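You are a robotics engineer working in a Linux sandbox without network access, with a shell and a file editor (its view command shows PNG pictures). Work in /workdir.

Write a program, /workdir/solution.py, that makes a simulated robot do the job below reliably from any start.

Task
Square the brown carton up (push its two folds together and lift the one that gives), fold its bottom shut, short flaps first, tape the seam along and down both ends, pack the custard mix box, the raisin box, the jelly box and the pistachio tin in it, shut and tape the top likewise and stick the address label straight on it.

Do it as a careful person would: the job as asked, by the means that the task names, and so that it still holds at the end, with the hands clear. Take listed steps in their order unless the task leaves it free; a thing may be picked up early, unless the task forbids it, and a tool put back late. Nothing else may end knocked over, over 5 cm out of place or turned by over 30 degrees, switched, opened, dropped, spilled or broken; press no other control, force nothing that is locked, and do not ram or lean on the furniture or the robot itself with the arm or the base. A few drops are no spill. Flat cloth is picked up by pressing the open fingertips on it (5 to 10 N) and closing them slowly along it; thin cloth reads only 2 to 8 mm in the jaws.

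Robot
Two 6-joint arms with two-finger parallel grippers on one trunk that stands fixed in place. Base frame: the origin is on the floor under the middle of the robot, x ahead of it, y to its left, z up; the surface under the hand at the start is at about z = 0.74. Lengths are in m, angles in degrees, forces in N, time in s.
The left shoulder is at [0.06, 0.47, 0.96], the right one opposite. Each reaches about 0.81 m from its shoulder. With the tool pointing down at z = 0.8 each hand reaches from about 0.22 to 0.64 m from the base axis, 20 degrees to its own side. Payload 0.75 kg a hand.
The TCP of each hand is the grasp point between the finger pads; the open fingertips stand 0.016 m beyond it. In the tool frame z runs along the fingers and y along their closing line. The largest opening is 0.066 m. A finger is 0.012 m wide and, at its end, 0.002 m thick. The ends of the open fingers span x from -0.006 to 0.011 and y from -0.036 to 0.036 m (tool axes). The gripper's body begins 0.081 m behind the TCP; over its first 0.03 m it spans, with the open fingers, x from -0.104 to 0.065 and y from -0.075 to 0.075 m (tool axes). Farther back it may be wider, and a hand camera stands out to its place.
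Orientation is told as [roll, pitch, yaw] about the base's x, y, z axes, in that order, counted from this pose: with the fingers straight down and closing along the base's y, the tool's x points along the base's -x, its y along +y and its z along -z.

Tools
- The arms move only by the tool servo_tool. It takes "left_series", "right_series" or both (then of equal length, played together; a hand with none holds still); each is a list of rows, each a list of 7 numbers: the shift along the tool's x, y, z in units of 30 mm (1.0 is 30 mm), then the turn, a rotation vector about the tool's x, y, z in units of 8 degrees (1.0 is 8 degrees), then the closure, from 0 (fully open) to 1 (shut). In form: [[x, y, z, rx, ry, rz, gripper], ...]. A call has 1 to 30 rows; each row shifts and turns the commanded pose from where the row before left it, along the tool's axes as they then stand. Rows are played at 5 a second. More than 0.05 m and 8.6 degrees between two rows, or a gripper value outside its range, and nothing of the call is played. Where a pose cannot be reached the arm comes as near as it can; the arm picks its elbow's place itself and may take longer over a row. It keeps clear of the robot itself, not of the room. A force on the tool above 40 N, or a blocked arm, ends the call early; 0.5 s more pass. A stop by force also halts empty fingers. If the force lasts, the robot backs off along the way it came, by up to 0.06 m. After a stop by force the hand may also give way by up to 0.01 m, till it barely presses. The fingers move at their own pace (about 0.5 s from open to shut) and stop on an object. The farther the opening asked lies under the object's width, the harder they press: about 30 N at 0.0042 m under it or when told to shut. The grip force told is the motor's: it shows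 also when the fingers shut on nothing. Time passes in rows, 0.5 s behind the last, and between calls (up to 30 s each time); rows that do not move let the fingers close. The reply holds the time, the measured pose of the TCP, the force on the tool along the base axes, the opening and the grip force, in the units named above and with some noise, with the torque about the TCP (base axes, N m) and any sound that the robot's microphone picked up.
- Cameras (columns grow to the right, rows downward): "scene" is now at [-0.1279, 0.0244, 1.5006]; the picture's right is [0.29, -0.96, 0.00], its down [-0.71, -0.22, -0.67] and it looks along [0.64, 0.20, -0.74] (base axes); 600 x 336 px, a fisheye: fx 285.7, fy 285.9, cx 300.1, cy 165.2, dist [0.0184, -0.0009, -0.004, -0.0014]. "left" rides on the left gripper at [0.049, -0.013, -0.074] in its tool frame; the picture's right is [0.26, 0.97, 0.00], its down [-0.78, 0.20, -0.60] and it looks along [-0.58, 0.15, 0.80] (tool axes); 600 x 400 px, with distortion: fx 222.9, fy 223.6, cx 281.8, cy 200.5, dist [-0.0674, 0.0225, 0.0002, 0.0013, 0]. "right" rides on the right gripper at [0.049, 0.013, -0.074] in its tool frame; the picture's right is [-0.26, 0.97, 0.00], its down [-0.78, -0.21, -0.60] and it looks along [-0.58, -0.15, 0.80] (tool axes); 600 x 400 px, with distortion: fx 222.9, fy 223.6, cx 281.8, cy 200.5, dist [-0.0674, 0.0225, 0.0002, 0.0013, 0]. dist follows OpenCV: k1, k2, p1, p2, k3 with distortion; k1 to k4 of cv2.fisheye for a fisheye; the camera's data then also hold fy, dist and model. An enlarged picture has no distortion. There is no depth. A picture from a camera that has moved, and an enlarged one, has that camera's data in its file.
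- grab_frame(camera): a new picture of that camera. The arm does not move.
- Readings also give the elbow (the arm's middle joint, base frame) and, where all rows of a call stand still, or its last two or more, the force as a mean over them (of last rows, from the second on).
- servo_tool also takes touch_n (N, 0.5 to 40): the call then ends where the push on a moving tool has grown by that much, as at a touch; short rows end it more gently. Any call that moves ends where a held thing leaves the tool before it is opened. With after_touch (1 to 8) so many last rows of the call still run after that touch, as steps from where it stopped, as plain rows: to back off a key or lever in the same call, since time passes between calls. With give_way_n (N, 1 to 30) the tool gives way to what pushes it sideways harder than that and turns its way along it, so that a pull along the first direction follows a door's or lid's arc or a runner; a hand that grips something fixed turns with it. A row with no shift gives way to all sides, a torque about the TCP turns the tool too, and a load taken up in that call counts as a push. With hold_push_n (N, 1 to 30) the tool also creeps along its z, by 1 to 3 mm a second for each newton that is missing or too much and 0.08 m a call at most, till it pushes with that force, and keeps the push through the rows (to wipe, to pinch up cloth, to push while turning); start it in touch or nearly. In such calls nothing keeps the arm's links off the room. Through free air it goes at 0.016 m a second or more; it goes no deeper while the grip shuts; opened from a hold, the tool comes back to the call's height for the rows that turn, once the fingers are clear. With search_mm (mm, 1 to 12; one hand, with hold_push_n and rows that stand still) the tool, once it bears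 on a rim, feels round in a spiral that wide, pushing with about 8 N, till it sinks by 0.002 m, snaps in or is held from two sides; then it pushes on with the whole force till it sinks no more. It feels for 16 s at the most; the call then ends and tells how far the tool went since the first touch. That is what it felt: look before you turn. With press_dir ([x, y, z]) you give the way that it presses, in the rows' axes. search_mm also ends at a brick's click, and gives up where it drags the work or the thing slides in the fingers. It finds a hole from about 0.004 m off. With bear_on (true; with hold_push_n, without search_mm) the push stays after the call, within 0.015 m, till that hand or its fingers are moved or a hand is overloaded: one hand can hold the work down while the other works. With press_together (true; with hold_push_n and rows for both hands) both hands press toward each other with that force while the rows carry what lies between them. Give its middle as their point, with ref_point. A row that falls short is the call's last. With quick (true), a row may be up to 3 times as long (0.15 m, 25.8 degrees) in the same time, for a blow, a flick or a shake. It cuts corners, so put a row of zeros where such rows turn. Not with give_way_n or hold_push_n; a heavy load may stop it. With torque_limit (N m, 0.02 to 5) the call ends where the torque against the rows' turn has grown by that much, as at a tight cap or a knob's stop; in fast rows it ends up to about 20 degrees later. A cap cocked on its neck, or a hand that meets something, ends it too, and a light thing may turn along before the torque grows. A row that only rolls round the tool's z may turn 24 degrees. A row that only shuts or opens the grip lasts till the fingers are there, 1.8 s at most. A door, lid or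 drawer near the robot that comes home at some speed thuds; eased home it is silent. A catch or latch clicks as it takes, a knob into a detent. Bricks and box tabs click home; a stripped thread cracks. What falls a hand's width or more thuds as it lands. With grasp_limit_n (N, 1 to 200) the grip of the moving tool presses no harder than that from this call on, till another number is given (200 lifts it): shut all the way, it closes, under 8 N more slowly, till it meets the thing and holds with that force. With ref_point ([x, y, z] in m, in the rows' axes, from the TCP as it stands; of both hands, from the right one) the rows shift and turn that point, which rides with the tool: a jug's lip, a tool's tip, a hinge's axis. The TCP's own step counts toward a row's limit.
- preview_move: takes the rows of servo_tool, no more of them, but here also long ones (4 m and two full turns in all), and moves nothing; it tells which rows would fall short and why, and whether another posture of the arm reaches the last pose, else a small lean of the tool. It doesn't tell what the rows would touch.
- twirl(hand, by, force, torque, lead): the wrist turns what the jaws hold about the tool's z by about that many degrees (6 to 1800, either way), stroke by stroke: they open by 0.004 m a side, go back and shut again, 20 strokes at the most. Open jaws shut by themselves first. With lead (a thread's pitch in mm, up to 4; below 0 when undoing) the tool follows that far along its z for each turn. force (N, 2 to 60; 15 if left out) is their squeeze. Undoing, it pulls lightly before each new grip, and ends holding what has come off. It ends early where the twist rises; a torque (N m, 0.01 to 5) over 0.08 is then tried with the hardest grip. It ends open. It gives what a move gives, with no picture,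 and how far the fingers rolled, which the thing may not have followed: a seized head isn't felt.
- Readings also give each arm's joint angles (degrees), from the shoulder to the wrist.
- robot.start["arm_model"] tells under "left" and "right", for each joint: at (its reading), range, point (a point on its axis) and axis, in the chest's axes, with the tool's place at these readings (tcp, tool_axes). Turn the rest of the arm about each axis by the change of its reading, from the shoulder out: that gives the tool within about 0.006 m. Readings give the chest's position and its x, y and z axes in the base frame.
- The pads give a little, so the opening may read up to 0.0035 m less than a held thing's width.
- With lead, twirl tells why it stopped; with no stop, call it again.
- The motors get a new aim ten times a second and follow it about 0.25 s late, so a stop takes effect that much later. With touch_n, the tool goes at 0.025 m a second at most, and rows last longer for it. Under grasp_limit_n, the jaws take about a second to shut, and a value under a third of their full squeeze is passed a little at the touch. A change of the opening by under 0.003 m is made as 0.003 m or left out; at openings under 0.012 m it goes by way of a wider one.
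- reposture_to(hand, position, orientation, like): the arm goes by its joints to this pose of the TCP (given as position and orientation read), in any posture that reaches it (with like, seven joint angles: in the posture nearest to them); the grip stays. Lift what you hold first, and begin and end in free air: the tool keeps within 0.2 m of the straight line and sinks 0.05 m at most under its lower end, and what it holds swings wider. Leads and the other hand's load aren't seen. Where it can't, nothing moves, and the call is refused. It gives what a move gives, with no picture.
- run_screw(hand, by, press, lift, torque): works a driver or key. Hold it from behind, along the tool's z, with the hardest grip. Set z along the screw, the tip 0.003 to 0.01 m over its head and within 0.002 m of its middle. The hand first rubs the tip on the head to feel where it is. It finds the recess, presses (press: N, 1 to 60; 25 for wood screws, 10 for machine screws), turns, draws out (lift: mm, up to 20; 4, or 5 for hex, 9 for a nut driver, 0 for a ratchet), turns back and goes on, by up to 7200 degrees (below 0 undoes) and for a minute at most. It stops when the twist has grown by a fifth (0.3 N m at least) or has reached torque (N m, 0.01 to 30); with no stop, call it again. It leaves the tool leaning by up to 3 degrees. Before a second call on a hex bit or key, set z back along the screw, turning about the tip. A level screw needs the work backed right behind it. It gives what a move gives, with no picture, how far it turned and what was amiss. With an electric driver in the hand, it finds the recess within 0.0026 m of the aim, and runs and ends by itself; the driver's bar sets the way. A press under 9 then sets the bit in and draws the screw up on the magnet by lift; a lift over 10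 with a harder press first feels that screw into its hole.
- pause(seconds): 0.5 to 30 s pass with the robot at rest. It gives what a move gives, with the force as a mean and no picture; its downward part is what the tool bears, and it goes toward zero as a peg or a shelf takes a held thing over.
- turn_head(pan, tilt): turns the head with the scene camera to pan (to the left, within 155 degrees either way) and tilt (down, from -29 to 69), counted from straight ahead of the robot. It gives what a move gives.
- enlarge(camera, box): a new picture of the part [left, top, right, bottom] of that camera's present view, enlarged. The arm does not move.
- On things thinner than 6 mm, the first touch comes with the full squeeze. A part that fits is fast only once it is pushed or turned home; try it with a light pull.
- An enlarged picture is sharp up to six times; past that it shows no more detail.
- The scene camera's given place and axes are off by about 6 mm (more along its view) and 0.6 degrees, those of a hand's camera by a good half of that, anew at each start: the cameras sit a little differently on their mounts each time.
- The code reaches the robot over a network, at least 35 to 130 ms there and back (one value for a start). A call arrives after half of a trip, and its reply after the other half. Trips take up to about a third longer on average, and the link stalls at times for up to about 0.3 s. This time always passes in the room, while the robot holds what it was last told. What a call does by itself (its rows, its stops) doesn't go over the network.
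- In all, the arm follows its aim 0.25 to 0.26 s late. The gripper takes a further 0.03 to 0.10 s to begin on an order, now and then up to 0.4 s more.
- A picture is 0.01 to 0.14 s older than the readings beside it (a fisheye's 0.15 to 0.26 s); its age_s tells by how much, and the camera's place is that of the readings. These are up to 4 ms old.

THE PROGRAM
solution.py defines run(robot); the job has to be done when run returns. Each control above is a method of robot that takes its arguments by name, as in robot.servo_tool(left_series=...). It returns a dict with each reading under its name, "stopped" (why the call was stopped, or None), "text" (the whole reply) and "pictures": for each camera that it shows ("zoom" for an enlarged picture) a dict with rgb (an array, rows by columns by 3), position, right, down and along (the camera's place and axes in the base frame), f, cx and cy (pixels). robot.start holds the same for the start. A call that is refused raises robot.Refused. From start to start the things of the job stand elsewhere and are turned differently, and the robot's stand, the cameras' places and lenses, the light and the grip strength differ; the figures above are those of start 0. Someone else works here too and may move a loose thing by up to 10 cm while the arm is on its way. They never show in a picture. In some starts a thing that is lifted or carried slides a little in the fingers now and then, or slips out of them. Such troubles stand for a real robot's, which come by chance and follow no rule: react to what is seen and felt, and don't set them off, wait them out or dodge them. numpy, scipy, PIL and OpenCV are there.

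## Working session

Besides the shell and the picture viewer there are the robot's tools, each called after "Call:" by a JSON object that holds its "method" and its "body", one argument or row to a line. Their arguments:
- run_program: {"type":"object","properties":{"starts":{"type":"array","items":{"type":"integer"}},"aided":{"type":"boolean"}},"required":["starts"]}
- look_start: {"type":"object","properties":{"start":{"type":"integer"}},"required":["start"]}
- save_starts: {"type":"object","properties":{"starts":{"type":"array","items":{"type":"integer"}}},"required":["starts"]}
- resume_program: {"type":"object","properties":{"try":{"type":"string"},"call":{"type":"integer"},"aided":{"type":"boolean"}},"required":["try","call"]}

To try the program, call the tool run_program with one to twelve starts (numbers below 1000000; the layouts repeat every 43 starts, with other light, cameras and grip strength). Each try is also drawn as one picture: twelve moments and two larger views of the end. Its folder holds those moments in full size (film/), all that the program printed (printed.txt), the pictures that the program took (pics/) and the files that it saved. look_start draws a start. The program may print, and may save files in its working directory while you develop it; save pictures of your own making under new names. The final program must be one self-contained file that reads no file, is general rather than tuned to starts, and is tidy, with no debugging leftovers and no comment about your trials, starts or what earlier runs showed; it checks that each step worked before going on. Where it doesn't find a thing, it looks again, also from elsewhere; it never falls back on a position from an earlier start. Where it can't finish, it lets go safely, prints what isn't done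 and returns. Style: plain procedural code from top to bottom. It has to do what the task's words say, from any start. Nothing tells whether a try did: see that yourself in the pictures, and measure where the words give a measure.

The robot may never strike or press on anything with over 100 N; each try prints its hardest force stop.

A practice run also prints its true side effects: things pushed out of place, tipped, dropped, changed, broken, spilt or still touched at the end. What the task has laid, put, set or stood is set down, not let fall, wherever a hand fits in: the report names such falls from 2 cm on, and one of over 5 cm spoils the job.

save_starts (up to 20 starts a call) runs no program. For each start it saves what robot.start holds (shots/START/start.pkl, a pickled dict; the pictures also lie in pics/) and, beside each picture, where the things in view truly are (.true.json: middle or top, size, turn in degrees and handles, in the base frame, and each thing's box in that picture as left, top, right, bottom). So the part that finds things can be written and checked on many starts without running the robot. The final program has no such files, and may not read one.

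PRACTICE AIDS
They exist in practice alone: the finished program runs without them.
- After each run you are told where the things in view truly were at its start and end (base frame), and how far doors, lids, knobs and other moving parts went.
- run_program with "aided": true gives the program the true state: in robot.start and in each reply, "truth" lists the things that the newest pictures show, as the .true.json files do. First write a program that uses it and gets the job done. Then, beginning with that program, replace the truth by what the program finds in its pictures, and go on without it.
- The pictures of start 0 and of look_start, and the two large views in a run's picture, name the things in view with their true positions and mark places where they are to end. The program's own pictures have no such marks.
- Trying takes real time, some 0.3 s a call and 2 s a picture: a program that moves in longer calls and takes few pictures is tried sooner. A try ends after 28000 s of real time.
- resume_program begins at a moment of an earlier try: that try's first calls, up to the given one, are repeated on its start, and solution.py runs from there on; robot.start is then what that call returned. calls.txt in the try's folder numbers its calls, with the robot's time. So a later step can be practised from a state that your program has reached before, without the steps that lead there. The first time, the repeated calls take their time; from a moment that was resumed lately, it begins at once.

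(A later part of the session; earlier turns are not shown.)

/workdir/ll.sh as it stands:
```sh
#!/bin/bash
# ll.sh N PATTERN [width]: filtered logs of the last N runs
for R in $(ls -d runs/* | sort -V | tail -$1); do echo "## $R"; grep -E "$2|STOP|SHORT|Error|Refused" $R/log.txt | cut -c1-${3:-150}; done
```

Call:
{"method": "run_program", "body": {
  "starts": [0,3,7,10,14,15,17,18],
  "aided": true
}}

```text
start 0: the program ran to its end; ended at 286 s after 161 calls; force stops 0; side effects: none; picture: runs/078_start0/film.png
truly, at the start (base frame, m): custard mix box middle [0.314, 0.103, 0.771], turned -85.0 degrees; brown carton inside top [0.299, -0.126, 0.818], turned -94.0 degrees; raisin box middle [0.425, 0.102, 0.765], turned -85.0 degrees; jelly box middle [0.421, 0.222, 0.764], turned -1.0 degrees; pistachio tin middle [0.31, 0.228, 0.771], turned -88.0 degrees; address label middle [0.557, 0.116, 0.815], turned -94.0 degrees; brown carton left wall middle [0.348, -0.099, 0.748], turned to 2.0 degrees (shut 90.0, open 0.0); brown carton left bottom flap middle [0.26, -0.093, 0.748], turned to 0.0 degrees (shut 90.0, open 0.0); brown carton front bottom flap middle [0.255, -0.123, 0.742], turned to 0.0 degrees (shut 90.0, open 0.0); brown carton left top flap middle [0.435, -0.105, 0.748], turned to 0.0 degrees (shut 90.0, open 0.0); goods board middle [0.373, 0.16, 0.745], turned -88.0 degrees; brown carton front top flap middle [0.437, -0.135, 0.742], turned to 0.0 degrees (shut 90.0, open 0.0); label feeder middle [0.583, 0.114, 0.777], turned -94.0 degrees; brown carton back wall middle [0.336, -0.279, 0.751], turned to 178.0 degrees (shut 90.0, open 0.0); brown carton back bottom flap middle [0.244, -0.272, 0.751], turned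 to 0.0 degrees (shut 90.0, open 0.0); brown carton back top flap middle [0.427, -0.285, 0.751], turned to 0.0 degrees (shut 90.0, open 0.0)
truly, at the end (base frame, m): brown carton middle [0.37, -0.041, 0.742], turned -93.0 degrees; custard mix box middle [0.317, 0.139, 0.771], turned -91.0 degrees; brown carton inside top [0.323, -0.038, 0.818], turned -93.0 degrees; raisin box middle [0.391, 0.165, 0.765], turned -87.0 degrees; jelly box middle [0.432, 0.252, 0.764], turned -4.0 degrees; pistachio tin middle [0.322, 0.264, 0.771], turned -91.0 degrees; address label middle [0.557, 0.116, 0.815], turned -94.0 degrees; red tape gun middle [0.491, -0.56, 0.769], turned -3.0 degrees; goods board middle [0.381, 0.194, 0.745], turned -92.0 degrees
truly, parts that move: brown carton left wall turns from 90 (shut) to 0 (open) degrees: 2 at the start, 2 to 2 on the way, 2 at the end; brown carton left bottom flap turns from 90 (shut) to 0 (open) degrees: 0 at the start, 0 to 0 on the way, 0 at the end; brown carton front bottom flap turns from 90 (shut) to 0 (open) degrees: 0 at the start, 0 to 0 on the way, 0 at the end; brown carton left top flap turns from 90 (shut) to 0 (open) degrees: 0 at the start, 0 to 0 on the way, 0 at the end; brown carton front top flap turns from 90 (shut) to 0 (open) degrees: 0 at the start, 0 to 0 on the way, 0 at the end; brown carton back wall turns from 90 (shut) to 0 (open) degrees: 178 at the start, 178 to 178 on the way, 178 at the end; brown carton back bottom flap turns from 90 (shut) to 0 (open) degrees: 0 at the start, 0 to 0 on the way, 0 at the end; brown carton back top flap turns from 90 (shut) to 0 (open) degrees: 0 at the start, 0 to 0 on the way, 0 at the end

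start 3: the program ran to its end; ended at 399 s after 188 calls; force stops 0; side effects: kit carton back bottom is still touched; kit gun is still touched; picture: runs/078_start3/film.png
truly, at the start (base frame, m): brown carton middle [0.451, -0.134, 0.742], turned -98.0 degrees; custard mix box middle [0.338, 0.095, 0.771], turned -87.0 degrees; brown carton inside top [0.404, -0.127, 0.818], turned -98.0 degrees; raisin box middle [0.448, 0.09, 0.765], turned -87.0 degrees; jelly box middle [0.448, 0.21, 0.764], turned -3.0 degrees; pistachio tin middle [0.338, 0.22, 0.771], turned -90.0 degrees; address label middle [0.653, 0.081, 0.815], turned -124.0 degrees; goods board middle [0.398, 0.15, 0.745], turned -90.0 degrees; brown carton left bottom flap middle [0.369, -0.092, 0.748], turned to 0.0 degrees (shut 90.0, open 0.0); brown carton front bottom flap middle [0.361, -0.121, 0.742], turned to 0.0 degrees (shut 90.0, open 0.0); brown carton left wall middle [0.455, -0.105, 0.748], turned to 2.0 degrees (shut 90.0, open 0.0); brown carton back bottom flap middle [0.339, -0.269, 0.751], turned to 0.0 degrees (shut 90.0, open 0.0); brown carton back wall middle [0.429, -0.283, 0.751], turned to 178.0 degrees (shut 90.0, open 0.0); brown carton left top flap middle [0.542, -0.117, 0.748], turned to 0.0 degrees (shut 90.0, open 0.0); brown carton front top flap middle [0.541, -0.148, 0.742], turned to 0.0 degrees (shut 90.0, open 0.0); brown carton back top flap middle [0.519, -0.296, 0.751], turned to 0.0 degrees (shut 90.0, open 0.0)
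truly, at the end (base frame, m): brown carton middle [0.316, -0.251, 0.869], turned -59.0 degrees; custard mix box middle [0.338, 0.095, 0.771], turned -87.0 degrees; raisin box middle [0.448, 0.09, 0.765], turned -87.0 degrees; jelly box middle [0.448, 0.21, 0.764], turned -3.0 degrees; pistachio tin middle [0.338, 0.22, 0.771], turned -90.0 degrees; address label middle [0.653, 0.081, 0.815], turned -124.0 degrees; brown carton left bottom flap middle [0.346, -0.152, 0.918], turned to 90.0 degrees (shut 90.0, open 0.0); brown carton back bottom flap middle [0.415, -0.191, 0.922], turned to 90.3 degrees (shut 90.0, open 0.0); red tape gun middle [0.316, -0.113, 1.03], turned -60.0 degrees; brown carton left wall middle [0.326, -0.12, 0.869], turned to 89.9 degrees (shut 90.0, open 0.0); brown carton front bottom flap middle [0.349, -0.231, 0.922], turned to 90.2 degrees (shut 90.0, open 0.0); brown carton left top flap middle [0.326, -0.12, 0.782], turned to -0.0 degrees (shut 90.0, open 0.0); brown carton front top flap middle [0.316, -0.251, 0.778], turned to 0.4 degrees (shut 90.0, open 0.0); goods board middle [0.398, 0.15, 0.745], turned -90.0 degrees; label feeder middle [0.674, 0.067, 0.777], turned -124.0 degrees; carton leaflet middle [0.799, -0.257, 0.873], turned -77.0 degrees
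truly, parts that move: brown carton left bottom flap turns from 90 (shut) to 0 (open) degrees: 0 at the start, 0 to 104.1 on the way, 90 at the end; brown carton front bottom flap turns from 90 (shut) to 0 (open) degrees: 0 at the start, -2.7 to 90.3 on the way, 90.2 at the end; brown carton left wall turns from 90 (shut) to 0 (open) degrees: 2 at the start, 2 to 134.9 on the way, 89.9 at the end; brown carton back bottom flap turns from 90 (shut) to 0 (open) degrees: 0 at the start, -10.4 to 90.3 on the way, 90.3 at the end; brown carton back wall turns from 90 (shut) to 0 (open) degrees: 178 at the start, 45.1 to 178 on the way, 90.1 at the end; brown carton left top flap turns from 90 (shut) to 0 (open) degrees: 0 at the start, 0 to 0 on the way, -0 at the end; brown carton front top flap turns from 90 (shut) to 0 (open) degrees: 0 at the start, -1.9 to 1.2 on the way, 0.4 at the end; brown carton back top flap turns from 90 (shut) to 0 (open) degrees: 0 at the start, -0.1 to 2.6 on the way, -0.1 at the end

start 7: the program ran to its end; ended at 342 s after 157 calls; force stops 0; side effects: kit carton back bottom is still touched; kit carton front bottom is still touched; kit gun is still touched; picture: runs/078_start7/film.png
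truly, at the start (base frame, m): brown carton middle [0.398, -0.175, 0.742], turned -98.0 degrees; custard mix box middle [0.35, 0.13, 0.771], turned -105.0 degrees; brown carton inside top [0.351, -0.169, 0.818], turned -98.0 degrees; raisin box middle [0.453, 0.09, 0.765], turned -105.0 degrees; jelly box middle [0.491, 0.204, 0.764], turned -21.0 degrees; pistachio tin middle [0.389, 0.248, 0.771], turned -108.0 degrees; address label middle [0.64, 0.063, 0.815], turned -98.0 degrees; goods board middle [0.424, 0.163, 0.745], turned -108.0 degrees; brown carton left bottom flap middle [0.315, -0.133, 0.748], turned to 0.0 degrees (shut 90.0, open 0.0); brown carton front bottom flap middle [0.308, -0.163, 0.742], turned to 0.0 degrees (shut 90.0, open 0.0); brown carton left wall middle [0.402, -0.145, 0.748], turned to 2.0 degrees (shut 90.0, open 0.0); brown carton left top flap middle [0.489, -0.157, 0.748], turned to 0.0 degrees (shut 90.0, open 0.0); brown carton back bottom flap middle [0.287, -0.311, 0.751], turned to 0.0 degrees (shut 90.0, open 0.0); brown carton front top flap middle [0.488, -0.187, 0.742], turned to 0.0 degrees (shut 90.0, open 0.0); brown carton back wall middle [0.378, -0.324, 0.751], turned to 178.0 degrees (shut 90.0, open 0.0); brown carton back top flap middle [0.468, -0.336, 0.751], turned to 0.0 degrees (shut 90.0, open 0.0)
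truly, at the end (base frame, m): brown carton middle [0.326, -0.251, 0.869], turned -58.0 degrees; custard mix box middle [0.35, 0.13, 0.771], turned -105.0 degrees; brown carton inside top [0.391, -0.211, 0.916], turned -58.0 degrees; raisin box middle [0.453, 0.09, 0.765], turned -105.0 degrees; jelly box middle [0.491, 0.204, 0.764], turned -21.0 degrees; pistachio tin middle [0.389, 0.248, 0.771], turned -108.0 degrees; address label middle [0.64, 0.063, 0.815], turned -98.0 degrees; brown carton left bottom flap middle [0.355, -0.153, 0.918], turned to 90.0 degrees (shut 90.0, open 0.0); brown carton left wall middle [0.335, -0.12, 0.869], turned to 89.8 degrees (shut 90.0, open 0.0); red tape gun middle [0.44, -0.563, 0.938], turned -1.0 degrees; brown carton front bottom flap middle [0.358, -0.231, 0.922], turned to 90.3 degrees (shut 90.0, open 0.0); brown carton back bottom flap middle [0.424, -0.191, 0.922], turned to 90.3 degrees (shut 90.0, open 0.0); brown carton back wall middle [0.457, -0.171, 0.869], turned to 90.2 degrees (shut 90.0, open 0.0); brown carton right bottom flap middle [0.427, -0.27, 0.918], turned to 90.0 degrees (shut 90.0, open 0.0); brown carton left top flap middle [0.335, -0.12, 0.782], turned to -0.0 degrees (shut 90.0, open 0.0); brown carton front top flap middle [0.326, -0.252, 0.778], turned to -0.2 degrees (shut 90.0, open 0.0)
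truly, parts that move: brown carton left bottom flap turns from 90 (shut) to 0 (open) degrees: 0 at the start, 0 to 101.7 on the way, 90 at the end; brown carton front bottom flap turns from 90 (shut) to 0 (open) degrees: 0 at the start, -2.5 to 90.3 on the way, 90.3 at the end; brown carton left wall turns from 90 (shut) to 0 (open) degrees: 2 at the start, 2 to 135 on the way, 89.8 at the end; brown carton left top flap turns from 90 (shut) to 0 (open) degrees: 0 at the start, 0 to 0 on the way, -0 at the end; brown carton back bottom flap turns from 90 (shut) to 0 (open) degrees: 0 at the start, -11.9 to 90.3 on the way, 90.3 at the end; brown carton front top flap turns from 90 (shut) to 0 (open) degrees: 0 at the start, -1.5 to 1.2 on the way, -0.2 at the end; brown carton back wall turns from 90 (shut) to 0 (open) degrees: 178 at the start, 45 to 178 on the way, 90.2 at the end; brown carton back top flap turns from 90 (shut) to 0 (open) degrees: 0 at the start, 0 to 3 on the way, 1.7 at the end

start 10: the program ran to its end; ended at 1003 s after 467 calls; force stops 0; side effects: kit carton back top is still touched; kit carton front top is still touched; kit gun is still touched; picture: runs/078_start10/film.png
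truly, at the start (base frame, m): brown carton middle [0.441, -0.085, 0.742], turned -109.0 degrees; custard mix box middle [0.288, 0.145, 0.771], turned -87.0 degrees; brown carton inside top [0.397, -0.07, 0.818], turned -109.0 degrees; raisin box middle [0.398, 0.14, 0.765], turned -87.0 degrees; jelly box middle [0.398, 0.26, 0.764], turned -3.0 degrees; pistachio tin middle [0.288, 0.27, 0.771], turned -90.0 degrees; address label middle [0.572, 0.15, 0.815], turned -90.0 degrees; goods board middle [0.348, 0.2, 0.745], turned -90.0 degrees; brown carton left bottom flap middle [0.368, -0.028, 0.748], turned to 0.0 degrees (shut 90.0, open 0.0); brown carton front bottom flap middle [0.355, -0.055, 0.742], turned to 0.0 degrees (shut 90.0, open 0.0); label feeder middle [0.598, 0.15, 0.777], turned -90.0 degrees; brown carton back bottom flap middle [0.307, -0.197, 0.751], turned to 0.0 degrees (shut 90.0, open 0.0); brown carton left wall middle [0.451, -0.056, 0.748], turned to 2.0 degrees (shut 90.0, open 0.0); brown carton back wall middle [0.393, -0.227, 0.751], turned to 178.0 degrees (shut 90.0, open 0.0); brown carton left top flap middle [0.534, -0.084, 0.748], turned to 0.0 degrees (shut 90.0, open 0.0); brown carton front top flap middle [0.528, -0.114, 0.742], turned to 0.0 degrees (shut 90.0, open 0.0)
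truly, at the end (base frame, m): raisin box middle [0.341, -0.184, 0.805], turned 123.0 degrees; address label middle [0.572, 0.15, 0.815], turned -90.0 degrees; brown carton left top flap middle [0.331, -0.163, 0.844], turned to 90.0 degrees (shut 90.0, open 0.0); red tape gun middle [0.514, -0.49, 1.014], turned -167.0 degrees; brown carton left wall middle [0.31, -0.131, 0.795], turned to 89.5 degrees (shut 90.0, open 0.0); brown carton front top flap middle [0.4, -0.199, 0.848], turned to 90.3 degrees (shut 90.0, open 0.0); goods board middle [0.348, 0.2, 0.745], turned -90.0 degrees; carton leaflet middle [0.748, -0.21, 0.873], turned -90.0 degrees; label feeder middle [0.598, 0.15, 0.777], turned -90.0 degrees
truly, parts that move: brown carton left bottom flap turns from 90 (shut) to 0 (open) degrees: 0 at the start, 0 to 96.3 on the way, 89.7 at the end; brown carton front bottom flap turns from 90 (shut) to 0 (open) degrees: 0 at the start, -4 to 90.3 on the way, 90 at the end; brown carton back bottom flap turns from 90 (shut) to 0 (open) degrees: 0 at the start, -11.3 to 90.3 on the way, 90 at the end; brown carton left wall turns from 90 (shut) to 0 (open) degrees: 2 at the start, 2 to 134.1 on the way, 89.5 at the end; brown carton back wall turns from 90 (shut) to 0 (open) degrees: 178 at the start, 45.9 to 178 on the way, 90.5 at the end; brown carton left top flap turns from 90 (shut) to 0 (open) degrees: 0 at the start, 0 to 101.6 on the way, 90 at the end; brown carton front top flap turns from 90 (shut) to 0 (open) degrees: 0 at the start, -47.8 to 90.3 on the way, 90.3 at the end; brown carton right bottom flap turns from 90 (shut) to 0 (open) degrees: -0 at the start, -0 to 93.7 on the way, 89.7 at the end

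start 14: the program ran to its end; ended at 304 s after 170 calls; force stops 0; side effects: none; picture: runs/078_start14/film.png
truly, at the start (base frame, m): custard mix box middle [0.311, 0.326, 0.771], turned -169.0 degrees; brown carton inside top [0.351, -0.057, 0.818], turned 7.0 degrees; raisin box middle [0.321, 0.217, 0.765], turned -169.0 degrees; jelly box middle [0.44, 0.234, 0.764], turned -85.0 degrees; pistachio tin middle [0.434, 0.344, 0.771], turned -172.0 degrees; address label middle [0.619, 0.224, 0.815], turned -114.0 degrees; brown carton left wall middle [0.315, -0.014, 0.748], turned to 2.0 degrees (shut 90.0, open 0.0); brown carton left bottom flap middle [0.326, -0.101, 0.748], turned to 0.0 degrees (shut 90.0, open 0.0); brown carton front bottom flap middle [0.356, -0.101, 0.742], turned to 0.0 degrees (shut 90.0, open 0.0); brown carton left top flap middle [0.305, 0.073, 0.748], turned to 0.0 degrees (shut 90.0, open 0.0); brown carton front top flap middle [0.334, 0.08, 0.742], turned to 0.0 degrees (shut 90.0, open 0.0); goods board middle [0.374, 0.275, 0.745], turned -172.0 degrees; brown carton back wall middle [0.494, 0.007, 0.751], turned to 178.0 degrees (shut 90.0, open 0.0); brown carton back bottom flap middle [0.505, -0.083, 0.751], turned to 0.0 degrees (shut 90.0, open 0.0); brown carton back top flap middle [0.483, 0.098, 0.751], turned to 0.0 degrees (shut 90.0, open 0.0); label feeder middle [0.643, 0.213, 0.777], turned -114.0 degrees
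truly, at the end (base frame, m): brown carton middle [0.419, 0.025, 0.742], turned -90.0 degrees; custard mix box middle [0.31, 0.333, 0.771], turned -170.0 degrees; brown carton inside top [0.372, 0.025, 0.818], turned -90.0 degrees; raisin box middle [0.318, 0.223, 0.765], turned -170.0 degrees; jelly box middle [0.437, 0.238, 0.764], turned -86.0 degrees; pistachio tin middle [0.434, 0.348, 0.771], turned -173.0 degrees; address label middle [0.619, 0.224, 0.815], turned -114.0 degrees; red tape gun middle [0.407, -0.473, 0.769], turned 31.0 degrees; goods board middle [0.371, 0.281, 0.745], turned -173.0 degrees
truly, parts that move: brown carton left wall turns from 90 (shut) to 0 (open) degrees: 2 at the start, 2 to 2 on the way, 2 at the end; brown carton left bottom flap turns from 90 (shut) to 0 (open) degrees: 0 at the start, 0 to 0 on the way, 0 at the end; brown carton front bottom flap turns from 90 (shut) to 0 (open) degrees: 0 at the start, 0 to 0.1 on the way, 0.1 at the end; brown carton left top flap turns from 90 (shut) to 0 (open) degrees: 0 at the start, 0 to 0.4 on the way, 0.3 at the end; brown carton front top flap turns from 90 (shut) to 0 (open) degrees: 0 at the start, 0 to 0.1 on the way, 0 at the end; brown carton back wall turns from 90 (shut) to 0 (open) degrees: 178 at the start, 178 to 178 on the way, 178 at the end; brown carton back bottom flap turns from 90 (shut) to 0 (open) degrees: 0 at the start, 0 to 0.5 on the way, -0 at the end; brown carton back top flap turns from 90 (shut) to 0 (open) degrees: 0 at the start, 0 to 1.3 on the way, 0.4 at the end

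start 15: the program ran to its end; ended at 166 s after 85 calls; force stops 1, the hardest at 40 N; side effects: kit carton right is still touched; kit carton back is still touched; kit carton left is still touched; picture: runs/078_start15/film.png
truly, at the start (base frame, m): brown carton middle [0.36, -0.169, 0.742], turned -66.0 degrees; custard mix box middle [0.299, 0.081, 0.771], turned -94.0 degrees; brown carton inside top [0.316, -0.188, 0.818], turned -66.0 degrees; raisin box middle [0.408, 0.062, 0.765], turned -94.0 degrees; jelly box middle [0.423, 0.181, 0.764], turned -10.0 degrees; pistachio tin middle [0.315, 0.205, 0.771], turned -97.0 degrees; address label middle [0.596, 0.016, 0.815], turned -89.0 degrees; brown carton left wall middle [0.347, -0.142, 0.748], turned to 2.0 degrees (shut 90.0, open 0.0); brown carton left top flap middle [0.428, -0.107, 0.748], turned to 0.0 degrees (shut 90.0, open 0.0); brown carton front top flap middle [0.443, -0.133, 0.742], turned to 0.0 degrees (shut 90.0, open 0.0); brown carton left bottom flap middle [0.267, -0.177, 0.748], turned to 0.0 degrees (shut 90.0, open 0.0); brown carton front bottom flap middle [0.276, -0.206, 0.742], turned to 0.0 degrees (shut 90.0, open 0.0); brown carton back wall middle [0.42, -0.307, 0.751], turned to 178.0 degrees (shut 90.0, open 0.0); brown carton back top flap middle [0.503, -0.27, 0.751], turned to 0.0 degrees (shut 90.0, open 0.0); brown carton back bottom flap middle [0.336, -0.343, 0.751], turned to 0.0 degrees (shut 90.0, open 0.0); goods board middle [0.366, 0.128, 0.745], turned -97.0 degrees
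truly, at the end (base frame, m): brown carton middle [0.373, -0.235, 0.743], turned -94.0 degrees; custard mix box middle [0.299, 0.081, 0.771], turned -94.0 degrees; brown carton inside top [0.327, -0.231, 0.821], turned -94.0 degrees; raisin box middle [0.408, 0.062, 0.765], turned -94.0 degrees; jelly box middle [0.423, 0.181, 0.764], turned -10.0 degrees; pistachio tin middle [0.315, 0.205, 0.771], turned -97.0 degrees; address label middle [0.596, 0.016, 0.815], turned -89.0 degrees; brown carton left wall middle [0.38, -0.156, 0.816], turned to 68.4 degrees (shut 90.0, open 0.0); brown carton right wall middle [0.364, -0.369, 0.815], turned to 68.4 degrees (shut 90.0, open 0.0); brown carton left bottom flap middle [0.293, -0.149, 0.817], turned to 0.0 degrees (shut 90.0, open 0.0); brown carton left top flap middle [0.468, -0.163, 0.815], turned to 0.0 degrees (shut 90.0, open 0.0); brown carton back wall middle [0.371, -0.29, 0.887], turned to 111.6 degrees (shut 90.0, open 0.0); brown carton right bottom flap middle [0.277, -0.362, 0.816], turned to 0.0 degrees (shut 90.0, open 0.0); brown carton right top flap middle [0.451, -0.376, 0.813], turned to -0.0 degrees (shut 90.0, open 0.0); brown carton back bottom flap middle [0.28, -0.283, 0.888], turned to 0.0 degrees (shut 90.0, open 0.0); brown carton front bottom flap middle [0.282, -0.228, 0.745], turned to 0.1 degrees (shut 90.0, open 0.0)
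truly, parts that move: brown carton left wall turns from 90 (shut) to 0 (open) degrees: 2 at the start, 2 to 68.7 on the way, 68.4 at the end; brown carton left top flap turns from 90 (shut) to 0 (open) degrees: 0 at the start, 0 to 0 on the way, 0 at the end; brown carton front top flap turns from 90 (shut) to 0 (open) degrees: 0 at the start, 0 to 0 on the way, 0 at the end; brown carton left bottom flap turns from 90 (shut) to 0 (open) degrees: 0 at the start, 0 to 0 on the way, 0 at the end; brown carton front bottom flap turns from 90 (shut) to 0 (open) degrees: 0 at the start, 0 to 0.1 on the way, 0.1 at the end; brown carton back wall turns from 90 (shut) to 0 (open) degrees: 178 at the start, 111.3 to 178 on the way, 111.6 at the end; brown carton back top flap turns from 90 (shut) to 0 (open) degrees: 0 at the start, 0 to 0 on the way, 0 at the end; brown carton back bottom flap turns from 90 (shut) to 0 (open) degrees: 0 at the start, 0 to 0 on the way, 0 at the end

start 17: the program ran to its end; ended at 356 s after 165 calls; force stops 0; side effects: kit carton left bottom is still touched; kit gun is still touched; kit carton front bottom is still touched; picture: runs/078_start17/film.png
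truly, at the start (base frame, m): brown carton middle [0.401, -0.031, 0.742], turned -71.0 degrees; custard mix box middle [0.324, 0.178, 0.771], turned -88.0 degrees; brown carton inside top [0.356, -0.046, 0.818], turned -71.0 degrees; raisin box middle [0.434, 0.171, 0.765], turned -88.0 degrees; jelly box middle [0.435, 0.291, 0.764], turned -4.0 degrees; pistachio tin middle [0.325, 0.303, 0.771], turned -91.0 degrees; address label middle [0.603, 0.163, 0.815], turned -59.0 degrees; goods board middle [0.384, 0.232, 0.745], turned -91.0 degrees; brown carton left bottom flap middle [0.308, -0.031, 0.748], turned to 0.0 degrees (shut 90.0, open 0.0); brown carton left wall middle [0.391, -0.003, 0.748], turned to 2.0 degrees (shut 90.0, open 0.0); brown carton front bottom flap middle [0.314, -0.06, 0.742], turned to 0.0 degrees (shut 90.0, open 0.0); brown carton left top flap middle [0.474, 0.025, 0.748], turned to 0.0 degrees (shut 90.0, open 0.0); brown carton back bottom flap middle [0.362, -0.202, 0.751], turned to 0.0 degrees (shut 90.0, open 0.0); brown carton back wall middle [0.449, -0.173, 0.751], turned to 178.0 degrees (shut 90.0, open 0.0); brown carton front top flap middle [0.487, -0.002, 0.742], turned to 0.0 degrees (shut 90.0, open 0.0); brown carton back top flap middle [0.535, -0.144, 0.751], turned to 0.0 degrees (shut 90.0, open 0.0)
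truly, at the end (base frame, m): brown carton middle [0.319, -0.219, 0.872], turned -80.0 degrees; custard mix box middle [0.324, 0.178, 0.771], turned -88.0 degrees; brown carton inside top [0.394, -0.203, 0.918], turned -80.0 degrees; raisin box middle [0.434, 0.171, 0.765], turned -88.0 degrees; jelly box middle [0.435, 0.291, 0.764], turned -4.0 degrees; pistachio tin middle [0.325, 0.303, 0.771], turned -91.0 degrees; address label middle [0.603, 0.163, 0.815], turned -59.0 degrees; brown carton left bottom flap middle [0.38, -0.13, 0.894], turned to 129.6 degrees (shut 90.0, open 0.0); red tape gun middle [0.501, -0.418, 0.937], turned -9.0 degrees; brown carton left wall middle [0.375, -0.102, 0.868], turned to 88.1 degrees (shut 90.0, open 0.0); brown carton front bottom flap middle [0.325, -0.215, 0.962], turned to 9.9 degrees (shut 90.0, open 0.0); brown carton left top flap middle [0.375, -0.105, 0.781], turned to 1.2 degrees (shut 90.0, open 0.0); brown carton right wall middle [0.414, -0.312, 0.874], turned to 88.1 degrees (shut 90.0, open 0.0); brown carton back bottom flap middle [0.47, -0.193, 0.962], turned to 1.3 degrees (shut 90.0, open 0.0); brown carton right bottom flap middle [0.409, -0.276, 0.939], turned to 64.5 degrees (shut 90.0, open 0.0); brown carton front top flap middle [0.317, -0.221, 0.78], turned to -2.0 degrees (shut 90.0, open 0.0)
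truly, parts that move: brown carton left bottom flap turns from 90 (shut) to 0 (open) degrees: 0 at the start, 0 to 129.6 on the way, 129.6 at the end; brown carton left wall turns from 90 (shut) to 0 (open) degrees: 2 at the start, 2 to 135 on the way, 88.1 at the end; brown carton front bottom flap turns from 90 (shut) to 0 (open) degrees: 0 at the start, -3.2 to 35.8 on the way, 9.9 at the end; brown carton left top flap turns from 90 (shut) to 0 (open) degrees: 0 at the start, 0 to 1.6 on the way, 1.2 at the end; brown carton back bottom flap turns from 90 (shut) to 0 (open) degrees: 0 at the start, -10 to 3 on the way, 1.3 at the end; brown carton back wall turns from 90 (shut) to 0 (open) degrees: 178 at the start, 45 to 178 on the way, 91.7 at the end; brown carton front top flap turns from 90 (shut) to 0 (open) degrees: 0 at the start, -2.4 to 1.4 on the way, -2 at the end; brown carton back top flap turns from 90 (shut) to 0 (open) degrees: 0 at the start, 0 to 8.9 on the way, 8.9 at the end

start 18: the program ran to its end; ended at 326 s after 160 calls; force stops 0; side effects: kit carton back bottom is still touched; kit carton front bottom is still touched; kit gun is still touched; picture: runs/078_start18/film.png
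truly, at the start (base frame, m): custard mix box middle [0.297, 0.206, 0.771], turned -88.0 degrees; brown carton inside top [0.259, -0.037, 0.818], turned -101.0 degrees; raisin box middle [0.407, 0.199, 0.765], turned -88.0 degrees; jelly box middle [0.409, 0.319, 0.764], turned -4.0 degrees; pistachio tin middle [0.299, 0.331, 0.771], turned -91.0 degrees; address label middle [0.524, 0.19, 0.815], turned -81.0 degrees; brown carton left wall middle [0.311, -0.017, 0.748], turned to 2.0 degrees (shut 90.0, open 0.0); brown carton left bottom flap middle [0.225, 0.0, 0.748], turned to 0.0 degrees (shut 90.0, open 0.0); brown carton front bottom flap middle [0.216, -0.029, 0.742], turned to 0.0 degrees (shut 90.0, open 0.0); brown carton left top flap middle [0.397, -0.033, 0.748], turned to 0.0 degrees (shut 90.0, open 0.0); brown carton front top flap middle [0.395, -0.064, 0.742], turned to 0.0 degrees (shut 90.0, open 0.0); goods board middle [0.358, 0.26, 0.745], turned -91.0 degrees; brown carton back wall middle [0.277, -0.193, 0.751], turned to 178.0 degrees (shut 90.0, open 0.0); brown carton back bottom flap middle [0.187, -0.176, 0.751], turned to 0.0 degrees (shut 90.0, open 0.0); label feeder middle [0.55, 0.194, 0.777], turned -81.0 degrees; brown carton back top flap middle [0.367, -0.211, 0.751], turned to 0.0 degrees (shut 90.0, open 0.0)
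truly, at the end (base frame, m): brown carton middle [0.309, -0.247, 0.869], turned -58.0 degrees; custard mix box middle [0.297, 0.206, 0.771], turned -88.0 degrees; raisin box middle [0.407, 0.199, 0.765], turned -88.0 degrees; jelly box middle [0.409, 0.319, 0.764], turned -4.0 degrees; pistachio tin middle [0.299, 0.331, 0.771], turned -91.0 degrees; address label middle [0.524, 0.19, 0.815], turned -81.0 degrees; brown carton left bottom flap middle [0.339, -0.149, 0.918], turned to 90.0 degrees (shut 90.0, open 0.0); red tape gun middle [0.521, -0.487, 1.086], turned -169.0 degrees; brown carton left wall middle [0.319, -0.116, 0.869], turned to 89.7 degrees (shut 90.0, open 0.0); brown carton front bottom flap middle [0.342, -0.227, 0.922], turned to 90.3 degrees (shut 90.0, open 0.0); brown carton back bottom flap middle [0.408, -0.187, 0.922], turned to 90.3 degrees (shut 90.0, open 0.0); brown carton back wall middle [0.44, -0.167, 0.869], turned to 90.3 degrees (shut 90.0, open 0.0); brown carton left top flap middle [0.319, -0.116, 0.781], turned to -0.0 degrees (shut 90.0, open 0.0); brown carton front top flap middle [0.309, -0.247, 0.778], turned to 0.4 degrees (shut 90.0, open 0.0); brown carton back top flap middle [0.439, -0.168, 0.778], turned to 1.5 degrees (shut 90.0, open 0.0); carton leaflet middle [0.732, -0.155, 0.873], turned -87.0 degrees
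truly, parts that move: brown carton left wall turns from 90 (shut) to 0 (open) degrees: 2 at the start, 2 to 134.4 on the way, 89.7 at the end; brown carton left bottom flap turns from 90 (shut) to 0 (open) degrees: 0 at the start, 0 to 95.9 on the way, 90 at the end; brown carton front bottom flap turns from 90 (shut) to 0 (open) degrees: 0 at the start, -4 to 90.3 on the way, 90.3 at the end; brown carton left top flap turns from 90 (shut) to 0 (open) degrees: 0 at the start, 0 to 0 on the way, -0 at the end; brown carton front top flap turns from 90 (shut) to 0 (open) degrees: 0 at the start, -0.4 to 1.9 on the way, 0.4 at the end; brown carton back wall turns from 90 (shut) to 0 (open) degrees: 178 at the start, 45.6 to 178 on the way, 90.3 at the end; brown carton back bottom flap turns from 90 (shut) to 0 (open) degrees: 0 at the start, -11.4 to 90.3 on the way, 90.3 at the end; brown carton back top flap turns from 90 (shut) to 0 (open) degrees: 0 at the start, 0 to 2.5 on the way, 1.5 at the end
```

```bash
cd /workdir; ./ll.sh 8 "== end|lab uvz|snap" 110 | sed 's/|[lr] .*//; s/{.*//'; for R in runs/078*; do grep "== stage" $R/log.txt | tail -1; done
```

```text
## runs/078_start0
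    raise RuntimeError('the flat carton cannot be brought into place')
RuntimeError: the flat carton cannot be brought into place
## runs/078_start3
    raise RuntimeError('the tape is not cut')
RuntimeError: the tape is not cut
## runs/078_start7
    raise RuntimeError(f'the 
RuntimeError: the right hand cannot reach [ 0.383 -0.491  1.022]
## runs/078_start10
[193] 0.122 -0.041999999999999996 snap 115,0,-32 L399,-132,932 true=129,-4,-38 dR=-1,-1,-4 c=377,-213
    raise RuntimeError('the tape gun is not seen in the hand')
RuntimeError: the tape gun is not seen in the hand
## runs/078_start14
    raise RuntimeError('the flat carton cannot be brought into place')
RuntimeError: the flat carton cannot be brought into place
## runs/078_start15
STOP 84 stopped in row 4 (left hand): the force on the tool passed its limit at 40 N (the readings are from af
    raise RuntimeError(f"a move was 
RuntimeError: a move was stopped in row 4 (left hand): the force on the tool passed its limit at 40 N (the rea
## runs/078_start17
SHORT 124 [('left hand out of reach, approached as far as the arm can', "row 14 (row 14: the arm can't take th
    raise RuntimeError(f'the 
RuntimeError: the right hand cannot reach [ 0.38 -0.47  1.04]
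## runs/078_start18
    raise RuntimeError('the tape gun is not seen in the hand')
RuntimeError: the tape gun is not seen in the hand
    print(f'== stage {i} at [{CALL[0]}] t={state["reply"]["time_s"]}'); f()
    print(f'== stage {i} at [{CALL[0]}] t={state["reply"]["time_s"]}'); f()
    print(f'== stage {i} at [{CALL[0]}] t={state["reply"]["time_s"]}'); f()
== stage 1 at [51] t=97.3
== stage 3 at [112] t=236.6
    print(f'== stage {i} at [{CALL[0]}] t={state["reply"]["time_s"]}'); f()
    print(f'== stage {i} at [{CALL[0]}] t={state["reply"]["time_s"]}'); f()
== stage 3 at [111] t=240.3
```

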